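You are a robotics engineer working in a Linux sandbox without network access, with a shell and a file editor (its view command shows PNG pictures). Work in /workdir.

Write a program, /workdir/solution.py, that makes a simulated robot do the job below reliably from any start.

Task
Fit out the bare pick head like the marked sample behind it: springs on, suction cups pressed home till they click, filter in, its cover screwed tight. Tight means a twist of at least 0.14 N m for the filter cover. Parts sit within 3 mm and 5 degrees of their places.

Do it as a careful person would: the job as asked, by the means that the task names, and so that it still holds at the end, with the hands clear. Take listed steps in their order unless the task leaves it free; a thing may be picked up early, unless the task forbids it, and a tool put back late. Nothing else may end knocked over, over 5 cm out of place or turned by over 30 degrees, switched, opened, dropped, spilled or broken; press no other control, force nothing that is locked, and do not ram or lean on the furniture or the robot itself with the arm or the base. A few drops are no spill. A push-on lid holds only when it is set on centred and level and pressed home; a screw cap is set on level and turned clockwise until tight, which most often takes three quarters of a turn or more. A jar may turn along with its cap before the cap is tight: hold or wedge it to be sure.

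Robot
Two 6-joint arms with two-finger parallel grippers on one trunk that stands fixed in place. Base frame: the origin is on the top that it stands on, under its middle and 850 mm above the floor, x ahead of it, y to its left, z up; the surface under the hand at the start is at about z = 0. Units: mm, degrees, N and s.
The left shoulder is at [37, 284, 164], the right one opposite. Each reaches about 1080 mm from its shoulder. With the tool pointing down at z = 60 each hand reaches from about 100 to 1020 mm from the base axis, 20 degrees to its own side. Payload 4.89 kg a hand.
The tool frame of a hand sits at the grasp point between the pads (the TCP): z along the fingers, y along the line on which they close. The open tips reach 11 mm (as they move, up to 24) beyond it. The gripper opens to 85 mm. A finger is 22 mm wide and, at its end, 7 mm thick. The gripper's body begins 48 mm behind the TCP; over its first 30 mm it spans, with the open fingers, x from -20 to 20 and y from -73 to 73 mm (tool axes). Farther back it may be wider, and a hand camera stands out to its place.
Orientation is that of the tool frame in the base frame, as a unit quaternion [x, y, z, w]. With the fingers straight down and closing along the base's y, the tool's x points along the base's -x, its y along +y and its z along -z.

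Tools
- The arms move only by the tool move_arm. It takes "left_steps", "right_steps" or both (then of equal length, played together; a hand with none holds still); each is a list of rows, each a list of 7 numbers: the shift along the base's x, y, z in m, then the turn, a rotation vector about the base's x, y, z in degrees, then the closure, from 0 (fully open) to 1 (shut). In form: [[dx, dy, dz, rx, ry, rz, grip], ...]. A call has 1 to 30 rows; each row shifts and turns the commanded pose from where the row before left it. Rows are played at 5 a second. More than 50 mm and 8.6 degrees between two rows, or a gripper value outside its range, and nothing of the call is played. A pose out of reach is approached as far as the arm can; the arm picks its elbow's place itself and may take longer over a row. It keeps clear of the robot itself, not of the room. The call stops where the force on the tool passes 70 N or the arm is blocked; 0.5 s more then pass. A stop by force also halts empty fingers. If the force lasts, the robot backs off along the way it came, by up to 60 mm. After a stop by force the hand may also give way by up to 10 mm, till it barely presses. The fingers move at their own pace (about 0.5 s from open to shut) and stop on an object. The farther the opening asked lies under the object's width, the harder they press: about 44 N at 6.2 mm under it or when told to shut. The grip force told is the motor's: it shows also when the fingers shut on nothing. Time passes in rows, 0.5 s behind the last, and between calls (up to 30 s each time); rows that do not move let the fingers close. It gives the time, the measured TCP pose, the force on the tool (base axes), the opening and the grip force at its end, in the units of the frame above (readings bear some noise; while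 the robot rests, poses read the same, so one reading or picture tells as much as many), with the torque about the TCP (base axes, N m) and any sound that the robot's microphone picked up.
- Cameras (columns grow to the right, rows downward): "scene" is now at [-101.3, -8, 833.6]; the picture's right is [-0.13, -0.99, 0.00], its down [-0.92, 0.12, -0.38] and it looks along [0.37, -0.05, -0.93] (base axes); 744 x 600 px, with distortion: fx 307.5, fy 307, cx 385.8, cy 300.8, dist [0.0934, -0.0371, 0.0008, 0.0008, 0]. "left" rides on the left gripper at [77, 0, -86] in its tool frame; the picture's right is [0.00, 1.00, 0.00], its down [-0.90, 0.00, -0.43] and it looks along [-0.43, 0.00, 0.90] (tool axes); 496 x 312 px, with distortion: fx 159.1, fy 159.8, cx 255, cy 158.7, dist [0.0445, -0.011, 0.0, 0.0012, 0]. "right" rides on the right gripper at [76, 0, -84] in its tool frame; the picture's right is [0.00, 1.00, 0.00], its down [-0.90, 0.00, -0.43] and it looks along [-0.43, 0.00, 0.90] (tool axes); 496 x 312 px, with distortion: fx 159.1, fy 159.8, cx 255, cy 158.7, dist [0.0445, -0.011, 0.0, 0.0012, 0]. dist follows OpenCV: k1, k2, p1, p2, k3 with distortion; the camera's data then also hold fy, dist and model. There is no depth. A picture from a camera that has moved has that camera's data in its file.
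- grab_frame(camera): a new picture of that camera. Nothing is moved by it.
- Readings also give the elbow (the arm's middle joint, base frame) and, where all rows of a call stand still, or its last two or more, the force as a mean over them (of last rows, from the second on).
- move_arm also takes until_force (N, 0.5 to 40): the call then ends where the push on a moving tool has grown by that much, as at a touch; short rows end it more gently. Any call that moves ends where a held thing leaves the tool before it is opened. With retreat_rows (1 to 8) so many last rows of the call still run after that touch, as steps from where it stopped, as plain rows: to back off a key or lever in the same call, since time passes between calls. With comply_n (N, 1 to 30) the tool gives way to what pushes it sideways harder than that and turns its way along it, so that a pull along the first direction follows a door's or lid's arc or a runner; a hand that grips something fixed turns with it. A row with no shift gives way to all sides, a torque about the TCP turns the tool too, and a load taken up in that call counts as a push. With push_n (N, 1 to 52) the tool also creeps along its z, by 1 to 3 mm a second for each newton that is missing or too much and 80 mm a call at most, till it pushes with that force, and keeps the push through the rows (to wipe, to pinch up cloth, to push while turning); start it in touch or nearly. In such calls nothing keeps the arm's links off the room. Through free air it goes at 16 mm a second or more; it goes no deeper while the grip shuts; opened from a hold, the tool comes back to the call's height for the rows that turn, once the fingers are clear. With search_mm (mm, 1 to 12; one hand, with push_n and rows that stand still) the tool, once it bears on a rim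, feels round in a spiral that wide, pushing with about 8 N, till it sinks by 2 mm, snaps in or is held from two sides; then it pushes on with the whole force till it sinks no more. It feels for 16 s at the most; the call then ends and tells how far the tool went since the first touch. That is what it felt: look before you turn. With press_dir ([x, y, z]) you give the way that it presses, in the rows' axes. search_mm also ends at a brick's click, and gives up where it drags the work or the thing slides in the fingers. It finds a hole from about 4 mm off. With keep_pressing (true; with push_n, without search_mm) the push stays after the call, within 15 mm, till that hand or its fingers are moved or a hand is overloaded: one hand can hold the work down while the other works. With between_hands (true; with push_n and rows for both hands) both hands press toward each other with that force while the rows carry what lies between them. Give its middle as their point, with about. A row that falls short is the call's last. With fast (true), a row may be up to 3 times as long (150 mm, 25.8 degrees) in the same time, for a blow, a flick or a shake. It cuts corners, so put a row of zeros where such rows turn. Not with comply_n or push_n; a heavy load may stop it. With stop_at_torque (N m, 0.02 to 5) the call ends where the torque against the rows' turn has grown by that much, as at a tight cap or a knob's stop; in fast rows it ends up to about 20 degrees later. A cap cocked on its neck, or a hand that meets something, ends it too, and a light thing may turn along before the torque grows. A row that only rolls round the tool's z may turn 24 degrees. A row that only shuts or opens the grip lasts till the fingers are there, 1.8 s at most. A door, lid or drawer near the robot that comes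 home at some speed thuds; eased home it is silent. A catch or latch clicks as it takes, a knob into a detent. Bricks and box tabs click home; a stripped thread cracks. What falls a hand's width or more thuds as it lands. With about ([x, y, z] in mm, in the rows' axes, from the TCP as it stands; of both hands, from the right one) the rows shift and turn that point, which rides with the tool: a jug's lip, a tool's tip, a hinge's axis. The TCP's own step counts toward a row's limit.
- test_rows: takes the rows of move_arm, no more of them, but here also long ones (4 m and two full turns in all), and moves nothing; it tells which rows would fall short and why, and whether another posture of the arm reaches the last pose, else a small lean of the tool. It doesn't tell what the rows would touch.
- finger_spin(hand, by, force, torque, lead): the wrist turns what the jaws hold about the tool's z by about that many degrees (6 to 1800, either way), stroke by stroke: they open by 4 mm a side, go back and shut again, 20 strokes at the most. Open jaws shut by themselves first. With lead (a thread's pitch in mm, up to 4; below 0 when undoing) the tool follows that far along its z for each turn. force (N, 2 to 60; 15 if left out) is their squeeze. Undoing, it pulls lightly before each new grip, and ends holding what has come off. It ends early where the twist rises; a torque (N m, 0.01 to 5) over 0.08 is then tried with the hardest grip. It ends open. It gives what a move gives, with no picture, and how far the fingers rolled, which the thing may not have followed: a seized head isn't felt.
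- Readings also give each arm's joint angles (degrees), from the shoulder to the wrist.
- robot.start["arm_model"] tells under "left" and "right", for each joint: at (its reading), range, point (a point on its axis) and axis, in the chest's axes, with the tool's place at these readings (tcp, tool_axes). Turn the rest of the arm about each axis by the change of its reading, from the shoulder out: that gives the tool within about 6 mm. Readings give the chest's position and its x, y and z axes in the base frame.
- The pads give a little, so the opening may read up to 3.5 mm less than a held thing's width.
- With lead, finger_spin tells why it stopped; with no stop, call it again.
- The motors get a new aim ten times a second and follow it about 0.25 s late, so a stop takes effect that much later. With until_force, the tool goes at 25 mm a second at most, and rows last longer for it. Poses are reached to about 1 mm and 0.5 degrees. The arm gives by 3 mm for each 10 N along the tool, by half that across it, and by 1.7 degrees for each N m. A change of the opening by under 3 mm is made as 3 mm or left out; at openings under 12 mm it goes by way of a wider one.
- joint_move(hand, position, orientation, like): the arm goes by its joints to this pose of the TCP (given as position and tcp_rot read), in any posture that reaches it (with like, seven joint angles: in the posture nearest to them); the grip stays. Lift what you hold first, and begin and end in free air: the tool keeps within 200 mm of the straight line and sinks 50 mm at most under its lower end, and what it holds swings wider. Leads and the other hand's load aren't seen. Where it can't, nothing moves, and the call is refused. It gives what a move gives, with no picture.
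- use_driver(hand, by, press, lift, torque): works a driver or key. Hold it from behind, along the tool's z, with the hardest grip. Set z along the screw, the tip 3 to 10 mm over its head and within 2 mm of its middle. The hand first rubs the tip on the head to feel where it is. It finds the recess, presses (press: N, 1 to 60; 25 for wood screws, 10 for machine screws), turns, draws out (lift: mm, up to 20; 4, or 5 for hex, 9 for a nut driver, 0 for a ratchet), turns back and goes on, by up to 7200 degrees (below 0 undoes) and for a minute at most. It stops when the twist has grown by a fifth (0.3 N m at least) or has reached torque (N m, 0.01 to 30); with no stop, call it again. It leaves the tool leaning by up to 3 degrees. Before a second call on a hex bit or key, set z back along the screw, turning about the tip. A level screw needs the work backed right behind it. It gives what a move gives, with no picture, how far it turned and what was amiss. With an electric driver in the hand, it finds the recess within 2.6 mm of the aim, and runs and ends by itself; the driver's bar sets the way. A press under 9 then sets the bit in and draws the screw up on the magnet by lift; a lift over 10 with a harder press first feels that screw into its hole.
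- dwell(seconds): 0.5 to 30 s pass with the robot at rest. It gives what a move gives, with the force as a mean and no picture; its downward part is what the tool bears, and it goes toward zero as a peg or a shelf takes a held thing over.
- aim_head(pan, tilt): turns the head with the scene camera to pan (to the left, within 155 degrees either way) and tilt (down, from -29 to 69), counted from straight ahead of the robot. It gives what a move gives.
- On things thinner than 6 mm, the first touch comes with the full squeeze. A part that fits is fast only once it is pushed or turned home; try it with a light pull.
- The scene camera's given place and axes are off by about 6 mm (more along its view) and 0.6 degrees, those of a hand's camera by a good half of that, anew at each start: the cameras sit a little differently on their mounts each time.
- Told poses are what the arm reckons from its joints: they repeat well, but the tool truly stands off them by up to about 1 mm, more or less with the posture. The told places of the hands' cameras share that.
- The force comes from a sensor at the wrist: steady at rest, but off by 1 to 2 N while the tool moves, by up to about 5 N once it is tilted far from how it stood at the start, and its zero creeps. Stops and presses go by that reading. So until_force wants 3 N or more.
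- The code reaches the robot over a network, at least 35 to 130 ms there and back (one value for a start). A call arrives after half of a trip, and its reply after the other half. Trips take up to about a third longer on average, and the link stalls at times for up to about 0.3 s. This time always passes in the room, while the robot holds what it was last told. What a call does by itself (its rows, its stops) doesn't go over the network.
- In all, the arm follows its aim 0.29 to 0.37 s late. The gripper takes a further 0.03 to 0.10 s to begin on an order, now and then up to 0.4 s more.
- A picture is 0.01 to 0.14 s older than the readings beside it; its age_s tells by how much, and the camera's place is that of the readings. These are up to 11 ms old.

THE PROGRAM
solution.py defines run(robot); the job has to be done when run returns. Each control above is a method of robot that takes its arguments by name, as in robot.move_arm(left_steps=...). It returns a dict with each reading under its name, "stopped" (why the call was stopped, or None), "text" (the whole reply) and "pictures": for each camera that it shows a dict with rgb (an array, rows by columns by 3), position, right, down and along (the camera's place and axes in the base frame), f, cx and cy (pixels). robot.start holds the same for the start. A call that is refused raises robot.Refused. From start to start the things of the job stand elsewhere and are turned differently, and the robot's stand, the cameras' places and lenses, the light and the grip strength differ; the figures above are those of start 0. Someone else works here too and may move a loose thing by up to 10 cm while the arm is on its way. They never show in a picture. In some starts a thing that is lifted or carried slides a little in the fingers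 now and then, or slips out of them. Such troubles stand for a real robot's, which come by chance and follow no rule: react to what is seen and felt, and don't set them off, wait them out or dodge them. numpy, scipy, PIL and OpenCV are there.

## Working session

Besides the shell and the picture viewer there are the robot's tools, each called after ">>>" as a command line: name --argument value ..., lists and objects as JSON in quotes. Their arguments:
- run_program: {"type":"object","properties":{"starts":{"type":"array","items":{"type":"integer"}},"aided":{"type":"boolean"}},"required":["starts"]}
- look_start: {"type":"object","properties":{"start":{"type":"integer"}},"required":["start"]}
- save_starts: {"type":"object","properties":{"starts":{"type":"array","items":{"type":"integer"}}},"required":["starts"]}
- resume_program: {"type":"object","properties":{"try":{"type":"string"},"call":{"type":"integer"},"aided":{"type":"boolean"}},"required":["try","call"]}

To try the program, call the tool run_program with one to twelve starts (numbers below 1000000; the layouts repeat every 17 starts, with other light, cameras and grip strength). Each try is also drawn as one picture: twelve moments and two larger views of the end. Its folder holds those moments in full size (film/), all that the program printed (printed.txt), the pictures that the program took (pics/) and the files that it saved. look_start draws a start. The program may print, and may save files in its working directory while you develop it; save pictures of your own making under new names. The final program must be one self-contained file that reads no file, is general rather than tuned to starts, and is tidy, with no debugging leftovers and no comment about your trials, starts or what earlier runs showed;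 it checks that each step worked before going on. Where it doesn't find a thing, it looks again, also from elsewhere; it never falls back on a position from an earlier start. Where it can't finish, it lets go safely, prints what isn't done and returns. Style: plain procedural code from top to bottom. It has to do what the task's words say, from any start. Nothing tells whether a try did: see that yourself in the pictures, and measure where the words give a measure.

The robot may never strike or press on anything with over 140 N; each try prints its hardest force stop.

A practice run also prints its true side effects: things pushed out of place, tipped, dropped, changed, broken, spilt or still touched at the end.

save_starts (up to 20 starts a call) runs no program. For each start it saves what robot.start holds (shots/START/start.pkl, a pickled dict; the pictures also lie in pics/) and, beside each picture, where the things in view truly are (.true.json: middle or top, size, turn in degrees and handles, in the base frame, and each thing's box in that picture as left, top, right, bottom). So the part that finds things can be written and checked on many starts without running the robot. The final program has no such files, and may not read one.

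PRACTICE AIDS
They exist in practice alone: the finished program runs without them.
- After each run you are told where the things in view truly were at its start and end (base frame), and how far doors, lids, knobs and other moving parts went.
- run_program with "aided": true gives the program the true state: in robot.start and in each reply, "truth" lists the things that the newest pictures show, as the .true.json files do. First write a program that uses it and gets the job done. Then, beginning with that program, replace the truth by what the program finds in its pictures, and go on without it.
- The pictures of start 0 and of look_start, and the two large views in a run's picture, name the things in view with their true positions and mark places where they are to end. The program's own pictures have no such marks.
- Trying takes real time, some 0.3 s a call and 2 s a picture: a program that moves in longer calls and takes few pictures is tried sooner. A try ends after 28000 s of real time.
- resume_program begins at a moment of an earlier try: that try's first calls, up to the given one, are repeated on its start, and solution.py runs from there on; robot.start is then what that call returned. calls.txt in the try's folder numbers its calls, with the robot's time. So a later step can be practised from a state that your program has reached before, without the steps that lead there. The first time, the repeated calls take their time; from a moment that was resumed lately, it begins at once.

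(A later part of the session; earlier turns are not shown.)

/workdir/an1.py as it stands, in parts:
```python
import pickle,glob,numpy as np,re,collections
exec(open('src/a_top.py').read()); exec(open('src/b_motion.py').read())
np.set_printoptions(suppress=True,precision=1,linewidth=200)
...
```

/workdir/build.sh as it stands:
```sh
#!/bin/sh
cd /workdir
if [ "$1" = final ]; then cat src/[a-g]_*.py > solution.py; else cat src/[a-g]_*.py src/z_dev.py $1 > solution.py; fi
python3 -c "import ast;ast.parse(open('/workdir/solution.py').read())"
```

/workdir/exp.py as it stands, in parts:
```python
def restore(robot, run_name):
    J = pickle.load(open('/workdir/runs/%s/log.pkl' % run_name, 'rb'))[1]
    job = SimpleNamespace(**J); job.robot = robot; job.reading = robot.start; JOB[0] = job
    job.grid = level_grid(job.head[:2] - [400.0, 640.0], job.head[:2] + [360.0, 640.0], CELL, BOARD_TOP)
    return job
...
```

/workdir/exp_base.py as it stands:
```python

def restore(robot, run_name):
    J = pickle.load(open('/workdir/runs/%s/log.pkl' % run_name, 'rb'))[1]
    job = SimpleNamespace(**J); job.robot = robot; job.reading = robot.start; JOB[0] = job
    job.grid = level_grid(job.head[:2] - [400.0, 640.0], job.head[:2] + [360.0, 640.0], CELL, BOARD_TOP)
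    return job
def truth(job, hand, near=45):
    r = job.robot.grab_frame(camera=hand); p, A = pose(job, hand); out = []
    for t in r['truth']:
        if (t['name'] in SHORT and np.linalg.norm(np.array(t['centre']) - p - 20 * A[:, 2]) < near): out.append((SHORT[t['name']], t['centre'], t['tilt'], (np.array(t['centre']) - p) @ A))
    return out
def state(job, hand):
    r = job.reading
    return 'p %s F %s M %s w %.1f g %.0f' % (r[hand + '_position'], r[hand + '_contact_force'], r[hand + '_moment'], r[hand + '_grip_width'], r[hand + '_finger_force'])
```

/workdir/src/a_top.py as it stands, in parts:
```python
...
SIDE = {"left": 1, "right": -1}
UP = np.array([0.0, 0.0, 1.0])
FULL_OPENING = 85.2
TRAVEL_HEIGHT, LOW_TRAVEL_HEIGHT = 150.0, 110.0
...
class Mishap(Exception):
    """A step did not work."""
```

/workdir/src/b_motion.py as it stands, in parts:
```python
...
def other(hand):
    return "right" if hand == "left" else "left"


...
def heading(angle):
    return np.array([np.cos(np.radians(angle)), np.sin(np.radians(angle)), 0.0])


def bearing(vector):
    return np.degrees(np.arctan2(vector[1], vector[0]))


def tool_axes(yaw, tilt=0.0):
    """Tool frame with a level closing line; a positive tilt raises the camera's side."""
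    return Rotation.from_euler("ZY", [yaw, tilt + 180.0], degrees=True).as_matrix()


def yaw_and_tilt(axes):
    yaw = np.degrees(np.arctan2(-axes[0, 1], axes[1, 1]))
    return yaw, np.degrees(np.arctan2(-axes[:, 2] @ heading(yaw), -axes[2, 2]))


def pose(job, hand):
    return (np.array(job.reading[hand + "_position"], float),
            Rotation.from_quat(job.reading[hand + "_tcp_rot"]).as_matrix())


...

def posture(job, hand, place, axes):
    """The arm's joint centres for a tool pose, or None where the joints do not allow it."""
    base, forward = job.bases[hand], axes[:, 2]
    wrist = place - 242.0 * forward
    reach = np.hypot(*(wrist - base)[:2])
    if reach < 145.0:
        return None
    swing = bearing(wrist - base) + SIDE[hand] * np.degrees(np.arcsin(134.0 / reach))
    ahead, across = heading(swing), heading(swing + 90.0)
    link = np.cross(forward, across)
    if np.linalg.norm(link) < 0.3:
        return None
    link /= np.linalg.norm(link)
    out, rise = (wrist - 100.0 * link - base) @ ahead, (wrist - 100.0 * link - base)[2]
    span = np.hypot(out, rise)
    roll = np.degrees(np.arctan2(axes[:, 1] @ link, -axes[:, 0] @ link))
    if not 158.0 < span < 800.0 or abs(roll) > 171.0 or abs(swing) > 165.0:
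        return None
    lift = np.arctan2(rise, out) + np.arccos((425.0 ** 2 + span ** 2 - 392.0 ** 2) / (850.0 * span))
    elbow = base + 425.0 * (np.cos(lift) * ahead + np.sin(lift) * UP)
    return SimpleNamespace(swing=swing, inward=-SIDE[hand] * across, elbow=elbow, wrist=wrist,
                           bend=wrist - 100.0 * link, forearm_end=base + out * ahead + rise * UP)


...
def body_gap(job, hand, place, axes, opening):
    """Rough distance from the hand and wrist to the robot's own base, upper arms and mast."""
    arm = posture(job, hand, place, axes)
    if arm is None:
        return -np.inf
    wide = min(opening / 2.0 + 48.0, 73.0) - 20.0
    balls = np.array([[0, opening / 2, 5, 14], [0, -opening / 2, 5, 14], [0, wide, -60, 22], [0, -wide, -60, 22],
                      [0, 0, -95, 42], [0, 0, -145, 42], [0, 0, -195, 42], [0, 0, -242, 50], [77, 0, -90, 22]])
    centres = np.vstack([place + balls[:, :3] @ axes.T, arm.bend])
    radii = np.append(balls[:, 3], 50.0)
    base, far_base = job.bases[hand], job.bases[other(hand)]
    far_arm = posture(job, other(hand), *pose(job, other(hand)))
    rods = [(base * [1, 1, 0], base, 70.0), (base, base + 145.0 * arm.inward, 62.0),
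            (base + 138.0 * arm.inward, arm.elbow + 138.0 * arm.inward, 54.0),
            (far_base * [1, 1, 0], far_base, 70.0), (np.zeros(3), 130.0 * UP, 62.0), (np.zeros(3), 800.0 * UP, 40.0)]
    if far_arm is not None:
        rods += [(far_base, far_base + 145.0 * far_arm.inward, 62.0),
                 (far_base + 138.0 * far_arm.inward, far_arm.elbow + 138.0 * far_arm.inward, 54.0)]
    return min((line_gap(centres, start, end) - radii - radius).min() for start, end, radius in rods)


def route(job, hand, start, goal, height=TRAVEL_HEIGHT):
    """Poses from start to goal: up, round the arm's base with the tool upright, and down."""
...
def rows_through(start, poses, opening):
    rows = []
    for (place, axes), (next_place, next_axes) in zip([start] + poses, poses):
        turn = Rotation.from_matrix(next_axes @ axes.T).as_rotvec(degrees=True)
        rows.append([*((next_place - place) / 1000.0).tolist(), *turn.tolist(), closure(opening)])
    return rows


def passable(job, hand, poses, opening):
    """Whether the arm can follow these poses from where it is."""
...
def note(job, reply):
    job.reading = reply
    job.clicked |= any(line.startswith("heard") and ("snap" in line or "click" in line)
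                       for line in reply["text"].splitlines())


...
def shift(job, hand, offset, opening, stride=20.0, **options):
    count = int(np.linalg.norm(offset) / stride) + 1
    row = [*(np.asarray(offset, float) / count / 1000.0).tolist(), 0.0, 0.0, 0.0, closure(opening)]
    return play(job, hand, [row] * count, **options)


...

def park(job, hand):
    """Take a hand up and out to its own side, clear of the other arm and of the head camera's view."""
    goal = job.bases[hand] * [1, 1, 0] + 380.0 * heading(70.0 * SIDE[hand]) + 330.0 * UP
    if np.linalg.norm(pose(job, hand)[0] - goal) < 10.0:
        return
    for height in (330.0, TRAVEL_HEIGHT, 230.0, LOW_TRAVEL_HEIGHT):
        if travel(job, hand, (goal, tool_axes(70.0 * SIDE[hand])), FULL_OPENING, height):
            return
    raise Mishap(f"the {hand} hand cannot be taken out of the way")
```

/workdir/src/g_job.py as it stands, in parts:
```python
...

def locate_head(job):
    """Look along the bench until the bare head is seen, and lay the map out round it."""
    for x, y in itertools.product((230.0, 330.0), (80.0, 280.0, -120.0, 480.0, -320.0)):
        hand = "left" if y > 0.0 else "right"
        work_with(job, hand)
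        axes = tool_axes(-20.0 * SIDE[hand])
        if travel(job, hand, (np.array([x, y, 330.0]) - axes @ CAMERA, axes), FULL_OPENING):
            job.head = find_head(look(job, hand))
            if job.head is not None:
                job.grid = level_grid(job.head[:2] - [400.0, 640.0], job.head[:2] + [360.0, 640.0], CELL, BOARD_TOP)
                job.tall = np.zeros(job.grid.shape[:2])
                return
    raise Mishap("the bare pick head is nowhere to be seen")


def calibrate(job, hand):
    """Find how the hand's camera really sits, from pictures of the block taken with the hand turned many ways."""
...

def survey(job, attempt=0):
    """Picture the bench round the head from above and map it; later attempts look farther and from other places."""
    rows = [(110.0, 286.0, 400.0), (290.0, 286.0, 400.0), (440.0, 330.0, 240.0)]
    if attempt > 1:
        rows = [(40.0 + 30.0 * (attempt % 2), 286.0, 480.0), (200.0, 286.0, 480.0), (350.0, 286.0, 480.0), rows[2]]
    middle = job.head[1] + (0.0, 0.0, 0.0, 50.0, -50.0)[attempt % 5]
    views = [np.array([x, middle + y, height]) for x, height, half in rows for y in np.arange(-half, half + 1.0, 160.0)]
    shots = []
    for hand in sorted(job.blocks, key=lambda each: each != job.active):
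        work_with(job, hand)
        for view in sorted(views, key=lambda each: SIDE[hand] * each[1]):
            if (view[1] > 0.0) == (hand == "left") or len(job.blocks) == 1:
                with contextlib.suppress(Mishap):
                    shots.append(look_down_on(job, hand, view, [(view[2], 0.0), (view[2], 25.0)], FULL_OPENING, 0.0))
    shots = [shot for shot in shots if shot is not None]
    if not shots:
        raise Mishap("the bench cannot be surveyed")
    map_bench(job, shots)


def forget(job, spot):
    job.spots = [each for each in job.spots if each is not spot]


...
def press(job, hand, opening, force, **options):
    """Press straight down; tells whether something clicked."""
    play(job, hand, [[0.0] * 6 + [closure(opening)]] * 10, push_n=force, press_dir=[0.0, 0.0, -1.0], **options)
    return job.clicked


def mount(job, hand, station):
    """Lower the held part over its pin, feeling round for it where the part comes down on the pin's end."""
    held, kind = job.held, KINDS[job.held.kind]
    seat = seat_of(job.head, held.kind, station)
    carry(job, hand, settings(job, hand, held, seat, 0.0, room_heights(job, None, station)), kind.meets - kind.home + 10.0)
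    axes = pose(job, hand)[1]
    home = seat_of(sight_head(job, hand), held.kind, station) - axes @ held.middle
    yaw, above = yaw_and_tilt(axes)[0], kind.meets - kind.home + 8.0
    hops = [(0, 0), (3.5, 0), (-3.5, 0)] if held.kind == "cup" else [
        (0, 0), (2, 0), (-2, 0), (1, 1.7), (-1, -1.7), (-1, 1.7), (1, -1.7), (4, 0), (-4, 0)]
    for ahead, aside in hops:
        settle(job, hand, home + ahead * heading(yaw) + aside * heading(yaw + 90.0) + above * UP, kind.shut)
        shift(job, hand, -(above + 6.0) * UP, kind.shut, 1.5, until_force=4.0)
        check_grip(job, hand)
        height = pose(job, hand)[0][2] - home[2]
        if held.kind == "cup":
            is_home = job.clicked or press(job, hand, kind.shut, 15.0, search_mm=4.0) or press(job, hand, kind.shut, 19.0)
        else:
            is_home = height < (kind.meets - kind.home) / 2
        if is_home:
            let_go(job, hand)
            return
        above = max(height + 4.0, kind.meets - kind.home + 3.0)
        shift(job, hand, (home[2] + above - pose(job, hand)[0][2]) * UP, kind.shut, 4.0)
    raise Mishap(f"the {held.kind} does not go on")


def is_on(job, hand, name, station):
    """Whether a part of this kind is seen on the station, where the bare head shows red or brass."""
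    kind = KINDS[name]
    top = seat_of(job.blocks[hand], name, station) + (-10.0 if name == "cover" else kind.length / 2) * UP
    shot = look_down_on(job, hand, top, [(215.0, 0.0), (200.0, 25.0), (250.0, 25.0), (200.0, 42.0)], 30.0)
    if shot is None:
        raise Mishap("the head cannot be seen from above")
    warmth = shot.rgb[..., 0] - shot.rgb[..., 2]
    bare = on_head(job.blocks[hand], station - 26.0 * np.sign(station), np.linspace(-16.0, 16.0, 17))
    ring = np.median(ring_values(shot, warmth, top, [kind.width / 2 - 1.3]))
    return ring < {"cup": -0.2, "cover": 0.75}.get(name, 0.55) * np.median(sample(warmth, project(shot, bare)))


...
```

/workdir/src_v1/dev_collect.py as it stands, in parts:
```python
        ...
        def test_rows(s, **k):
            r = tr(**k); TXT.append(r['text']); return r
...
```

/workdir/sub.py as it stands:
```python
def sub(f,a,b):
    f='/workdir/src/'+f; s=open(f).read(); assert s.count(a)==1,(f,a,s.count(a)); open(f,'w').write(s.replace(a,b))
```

View /workdir/view/a.png

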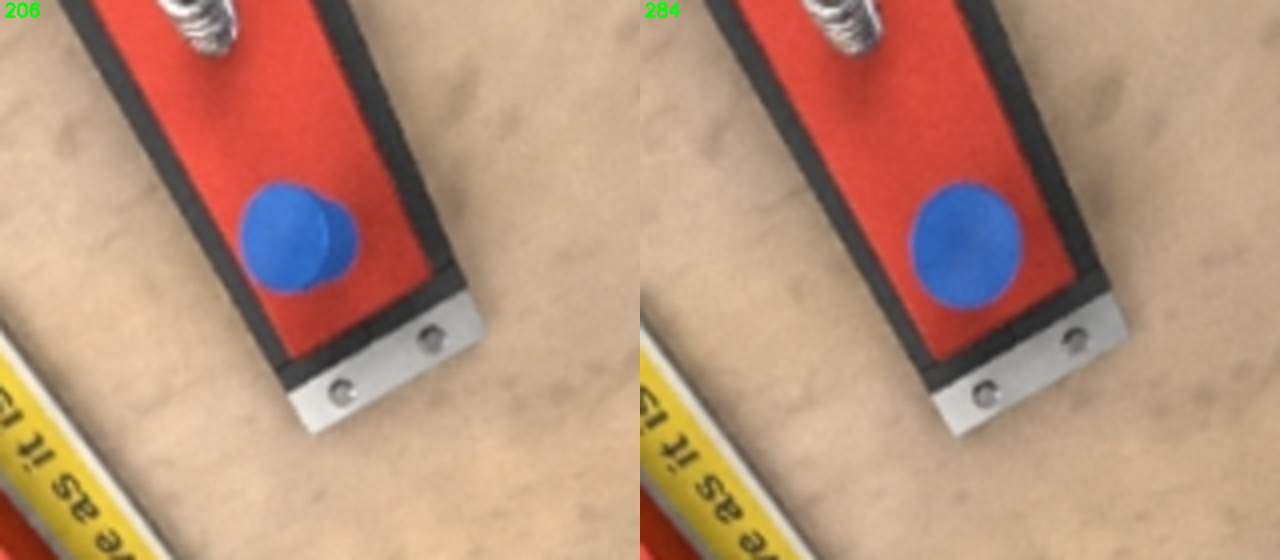

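```bash
cd /workdir; cat > e1.py <<'E'
def _run(robot):
    job = restore(robot, '027_start70'); hand='left'
    print(pose(job,hand)[0], yaw_and_tilt(pose(job,hand)[1]), robot.start['left_joint angles'], posture(job,hand,*pose(job,hand)).swing)
    goal = job.bases[hand] * [1, 1, 0] + 380.0 * heading(70.0 * SIDE[hand]) + 330.0 * UP
    for height in (330.,150.,110.):
        poses = route(job, hand, pose(job, hand), (goal, tool_axes(70.0)), height)
        few = [poses[i] for i in np.unique(np.linspace(0, len(poses) - 1, 30).round().astype(int))]
        reply = job.robot.test_rows(**{hand + "_steps": rows_through(pose(job, hand), few, 85)})
        print(height, len(poses), reply['text'][:900])
        print([(np.round(p).tolist(), round(yaw_and_tilt(a)[0]), round(body_gap(job,hand,p,a,85))) for p,a in few[:14]])
E
cat exp_base.py e1.py > exp.py; ./build.sh exp.py
```

```text
(no output)
```

>>> resume_program --try "027_start70" --call 31

```text
start 70: the program ran to its end; ended at 29 s after 0 calls; force stops 0; side effects: none; picture: runs/028_start70/film.png
truly, at the start (base frame, mm): spindle spring middle [202.0, 248.0, 23.0], turned -91.0 degrees; spindle spring middle [204.0, 169.0, 23.0], turned 138.0 degrees; spindle spring middle [123.0, 49.0, 15.0], turned 18.0 degrees; filter cartridge middle [341.0, -47.0, 13.0], turned 27.0 degrees; suction cup middle [149.0, -114.0, 10.0], turned 137.0 degrees; suction cup middle [120.0, -193.0, 10.0], turned -127.0 degrees; suction cup middle [196.0, -287.0, 10.0], turned -79.0 degrees; filter cover middle [334.0, -191.0, 19.0], turned -156.0 degrees; main switch middle [528.0, -295.0, 66.0], turned to 90.0 degrees (shut 0.0, open 90.0); start button middle [462.0, -295.0, 62.0], slid to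 -0.0 (shut 0.0, open 4.0); speed dial middle [528.0, -375.0, 66.0], turned to 0.0 degrees (shut -60.0, open 60.0); stop button middle [462.0, -375.0, 62.0], slid to -0.0 (shut 0.0, open 4.0); direction switch middle [528.0, -455.0, 66.0], turned to 45.0 degrees (shut -45.0, open 45.0); zero button middle [462.0, -455.0, 62.0], slid to -0.0 (shut 0.0, open 4.0); tarnished contact middle [438.0, -189.0, 5.0], turned 86.0 degrees; tarnished contact middle [430.0, -157.0, 5.0], turned -90.0 degrees
truly, at the end (base frame, mm): spindle spring middle [202.0, 248.0, 23.0], turned -91.0 degrees; spindle spring middle [204.0, 169.0, 23.0], turned 138.0 degrees; spindle spring middle [123.0, 49.0, 15.0], turned 18.0 degrees; filter cartridge middle [341.0, -47.0, 13.0], turned 27.0 degrees; suction cup middle [149.0, -114.0, 10.0], turned 137.0 degrees; suction cup middle [120.0, -193.0, 10.0], turned -127.0 degrees; suction cup middle [196.0, -287.0, 10.0], turned -79.0 degrees; filter cover middle [334.0, -191.0, 19.0], turned -156.0 degrees; bare pick head middle [275.0, 0.0, 37.0], turned -90.0 degrees; tarnished contact middle [465.0, -91.0, 5.0], turned -95.0 degrees; peg board middle [201.0, 204.0, 9.0], turned -91.0 degrees; tarnished contact middle [430.0, -157.0, 5.0], turned -90.0 degrees; yellow rework tray middle [450.0, -140.0, 14.0], turned -90.0 degrees; tarnished contact middle [465.0, -125.0, 5.0], turned 80.0 degrees; tarnished contact middle [438.0, -189.0, 5.0], turned 86.0 degrees; start button middle [462.0, -295.0, 62.0], slid to -0.0 (shut 0.0, open 4.0)
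truly, parts that move: main switch turns from 0 (shut) to 90 (open) degrees: 90 at the start, 90 to 90 on the way, 90 at the end; start button slides from 0 (shut) to 4 (open) mm: -0 at the start, -0 to -0 on the way, -0 at the end; speed dial turns from -60 (shut) to 60 (open) degrees: 0 at the start, 0 to 0 on the way, 0 at the end; stop button slides from 0 (shut) to 4 (open) mm: -0 at the start, -0 to -0 on the way, -0 at the end; direction switch turns from -45 (shut) to 45 (open) degrees: 45 at the start, 45 to 45 on the way, 45 at the end; zero button slides from 0 (shut) to 4 (open) mm: -0 at the start, -0 to -0 on the way, -0 at the end
CRASH Traceback (most recent call last):
  File "solution.py", line 1324, in run
    try: _run(spy)
         ~~~~^^^^^
  File "solution.py", line 1345, in _run
    print(pose(job,hand)[0], yaw_and_tilt(pose(job,hand)[1]), robot.start['left_joint angles'], posture(job,hand,*pose(job,hand)).swing)
                                                                                                ^^^^^^^^^^^^^^^^^^^^^^^^^^^^^^^^^^^^^^^
AttributeError: 'NoneType' object has no attribute 'swing'
```

```bash
cd /workdir; python3 - <<'E'
from sub import sub
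sub('b_motion.py','''def posture(job, hand, place, axes):
    """The arm's joint centres for a tool pose, or None where the joints do not allow it."""
    base, forward = job.bases[hand], axes[:, 2]
    wrist = place - 242.0 * forward
    reach = np.hypot(*(wrist - base)[:2])
    if reach < 145.0:
        return None
    swing = bearing(wrist - base) + SIDE[hand] * np.degrees(np.arcsin(134.0 / reach))
    ahead, across = heading(swing), heading(swing + 90.0)
    link = np.cross(forward, across)
    if np.linalg.norm(link) < 0.3:
        return None
''','''def wrist_and_swing(job, hand, place, axes):
    """Where the wrist is for a tool pose, and the heading of the arm's plane."""
    wrist = place - 242.0 * axes[:, 2]
    offset = wrist - job.bases[hand]
    return wrist, bearing(offset) + SIDE[hand] * np.degrees(np.arcsin(134.0 / max(np.hypot(*offset[:2]), 134.0)))


def posture(job, hand, place, axes):
    """The arm's joint centres for a tool pose, or None where the joints do not allow it."""
    base, (wrist, swing) = job.bases[hand], wrist_and_swing(job, hand, place, axes)
    ahead, across = heading(swing), heading(swing + 90.0)
    link = np.cross(axes[:, 2], across)
    if np.hypot(*(wrist - base)[:2]) < 145.0 or np.linalg.norm(link) < 0.3:
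        return None
''')
sub('b_motion.py','''    return SimpleNamespace(swing=swing, inward=-SIDE[hand] * across, elbow=elbow, wrist=wrist,
                           bend=wrist - 100.0 * link, forearm_end=base + out * ahead + rise * UP)
''','''    return SimpleNamespace(swing=swing, inward=-SIDE[hand] * across, elbow=elbow, wrist=wrist, bend=wrist - 100.0 * link)
''')
sub('b_motion.py','''        arm = posture(job, hand, place, axes)
        swing = bearing(place - base) if arm is None else arm.swing
        yaw, tilt = yaw_and_tilt(axes)
''','''        swing, (yaw, tilt) = wrist_and_swing(job, hand, place, axes)[1], yaw_and_tilt(axes)
''')
s=open('src/b_motion.py').read()
a=s.index('def park(job')
s=s[:a]+'''def park(job, hand):
    """Take a hand up and out to its own side, clear of the other arm; by its joints where no route is open."""
    place, axes = job.bases[hand] * [1, 1, 0] + 380.0 * heading(70.0 * SIDE[hand]) + 330.0 * UP, tool_axes(70.0 * SIDE[hand])
    if np.linalg.norm(pose(job, hand)[0] - place) < 10.0:
        return
    for height in (330.0, TRAVEL_HEIGHT, 230.0, LOW_TRAVEL_HEIGHT):
        if travel(job, hand, (place, axes), FULL_OPENING, height):
            return
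    shift(job, hand, max(200.0 - pose(job, hand)[0][2], 0.0) * UP, FULL_OPENING)
    try:
        note(job, job.robot.joint_move(hand=hand, position=place.tolist(), like=list(job.robot.start[hand + "_joint angles"]),
                                       orientation=Rotation.from_matrix(axes).as_quat().tolist()))
    except job.robot.Refused:
        raise Mishap(f"the {hand} hand cannot be taken out of the way") from None
'''
open('src/b_motion.py','w').write(s)
sub('g_job.py','''            is_home = job.clicked or press(job, hand, kind.shut, 15.0, search_mm=4.0) or press(job, hand, kind.shut, 19.0)
''','''            search = {} if job.clicked else {"search_mm": 4.0}
            is_home = press(job, hand, kind.shut, 15.0, **search) or press(job, hand, kind.shut, 19.0)
''')
sub('g_job.py','''[kind.width / 2 - 1.3]))''','''[3.5 if name == "cup" else kind.width / 2 - 1.3]))''')
sub('g_job.py','''def forget(job, spot):''','''def get_bearings(job):
    """Find the head, calibrate the hands' cameras on it and map the bench."""
    for attempt in range(3):
        try:
            locate_head(job)
            for hand in (job.active, other(job.active)):
                if hand not in job.blocks:
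                    calibrate(job, hand)
            survey(job, attempt)
            return
        except Mishap as mishap:
            print(f"{mishap}; trying again")
    raise Mishap("the head and the bench could not be made out")


def forget(job, spot):''')
sub('g_job.py','''        locate_head(job)
        for hand in (job.active, other(job.active)):
            calibrate(job, hand)
        survey(job)
''','''        get_bearings(job)
''')
sub('g_job.py','def survey(job, attempt=0):','def survey(job, attempt):')
E
grep -n forearm_end src/*.py
cat > e1.py <<'E'
def _run(robot):
    global travel
    job = restore(robot, '027_start70'); hand='left'
    goal = job.bases[hand] * [1, 1, 0] + 380.0 * heading(70.0 * SIDE[hand]) + 330.0 * UP
    print([passable(job,hand,route(job, hand, pose(job, hand), (goal, tool_axes(70.0)), h),85) for h in (330,150,230,110)])
    print(job.reading['left_joint angles'])
    t=travel; travel=lambda *a,**k: False
    park(job,hand); print(pose(job,hand)[0], job.reading['left_joint angles'], job.reading['text'][:200])
    travel=t
    print(travel(job,hand,(np.array([275.,100,150]),tool_axes(0)),85)); park(job,hand); print(job.reading['left_joint angles'])
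E
cat exp_base.py e1.py > exp.py; ./build.sh exp.py
```

```text
(no output)
```

>>> resume_program --try "027_start70" --call 31

```text
start 70: the program ran to its end; ended at 47 s after 10 calls; force stops 0; side effects: none; picture: runs/029_start70/film.png
truly, at the start (base frame, mm): spindle spring middle [202.0, 248.0, 23.0], turned -91.0 degrees; spindle spring middle [204.0, 169.0, 23.0], turned 138.0 degrees; spindle spring middle [123.0, 49.0, 15.0], turned 18.0 degrees; filter cartridge middle [341.0, -47.0, 13.0], turned 27.0 degrees; suction cup middle [149.0, -114.0, 10.0], turned 137.0 degrees; suction cup middle [120.0, -193.0, 10.0], turned -127.0 degrees; suction cup middle [196.0, -287.0, 10.0], turned -79.0 degrees; filter cover middle [334.0, -191.0, 19.0], turned -156.0 degrees; main switch middle [528.0, -295.0, 66.0], turned to 90.0 degrees (shut 0.0, open 90.0); start button middle [462.0, -295.0, 62.0], slid to -0.0 (shut 0.0, open 4.0); speed dial middle [528.0, -375.0, 66.0], turned to 0.0 degrees (shut -60.0, open 60.0); stop button middle [462.0, -375.0, 62.0], slid to -0.0 (shut 0.0, open 4.0); direction switch middle [528.0, -455.0, 66.0], turned to 45.0 degrees (shut -45.0, open 45.0); zero button middle [462.0, -455.0, 62.0], slid to -0.0 (shut 0.0, open 4.0); tarnished contact middle [438.0, -189.0, 5.0], turned 86.0 degrees; tarnished contact middle [430.0, -157.0, 5.0], turned -90.0 degrees
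truly, at the end (base frame, mm): spindle spring middle [202.0, 248.0, 23.0], turned -91.0 degrees; spindle spring middle [204.0, 169.0, 23.0], turned 138.0 degrees; spindle spring middle [123.0, 49.0, 15.0], turned 18.0 degrees; filter cartridge middle [341.0, -47.0, 13.0], turned 27.0 degrees; suction cup middle [149.0, -114.0, 10.0], turned 137.0 degrees; suction cup middle [120.0, -193.0, 10.0], turned -127.0 degrees; suction cup middle [196.0, -287.0, 10.0], turned -79.0 degrees; filter cover middle [334.0, -191.0, 19.0], turned -156.0 degrees; emergency stop middle [460.0, -560.0, 78.0], slid to 0.0 (shut 0.0, open 8.0); parts scale tare button middle [394.0, -995.0, 19.0], slid to -0.0 (shut 0.0, open 2.0)
truly, parts that move: main switch turns from 0 (shut) to 90 (open) degrees: 90 at the start, 90 to 90 on the way, 90 at the end; start button slides from 0 (shut) to 4 (open) mm: -0 at the start, -0 to -0 on the way, -0 at the end; speed dial turns from -60 (shut) to 60 (open) degrees: 0 at the start, 0 to 0 on the way, 0 at the end; stop button slides from 0 (shut) to 4 (open) mm: -0 at the start, -0 to -0 on the way, -0 at the end; direction switch turns from -45 (shut) to 45 (open) degrees: 45 at the start, 45 to 45 on the way, 45 at the end; zero button slides from 0 (shut) to 4 (open) mm: -0 at the start, -0 to -0 on the way, -0 at the end; emergency stop slides from 0 (shut) to 8 (open) mm: 0 at the start, 0 to 0 on the way, 0 at the end; parts scale tare button slides from 0 (shut) to 2 (open) mm: -0 at the start, -0 to -0 on the way, -0 at the end
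[True, True, True, True]
[45.8, 4.8, 0.0, 121.7, 126.4, 89.7, 171.0]
[189.7 777.3 330.2] [-90.7, -18.7, 0.0, 107.8, 89.1, 89.9, -20.7] t: 35.9
left_position: [189.7, 777.3, 330.2]
left_tcp_rot: [-0.574, 0.819, -0.001, 0.0]
left_contact_force: [0.3, 0.0, -0.2]
left_moment: [0.04, 0.04, -0.02]
left_grip_width: 85.1
left_finger_force: 0
True
[-90.7, -18.3, 0.0, 107.3, 88.4, 89.8, -20.6]
```

```bash
cd /workdir; ./build.sh
```

```text
(no output)
```

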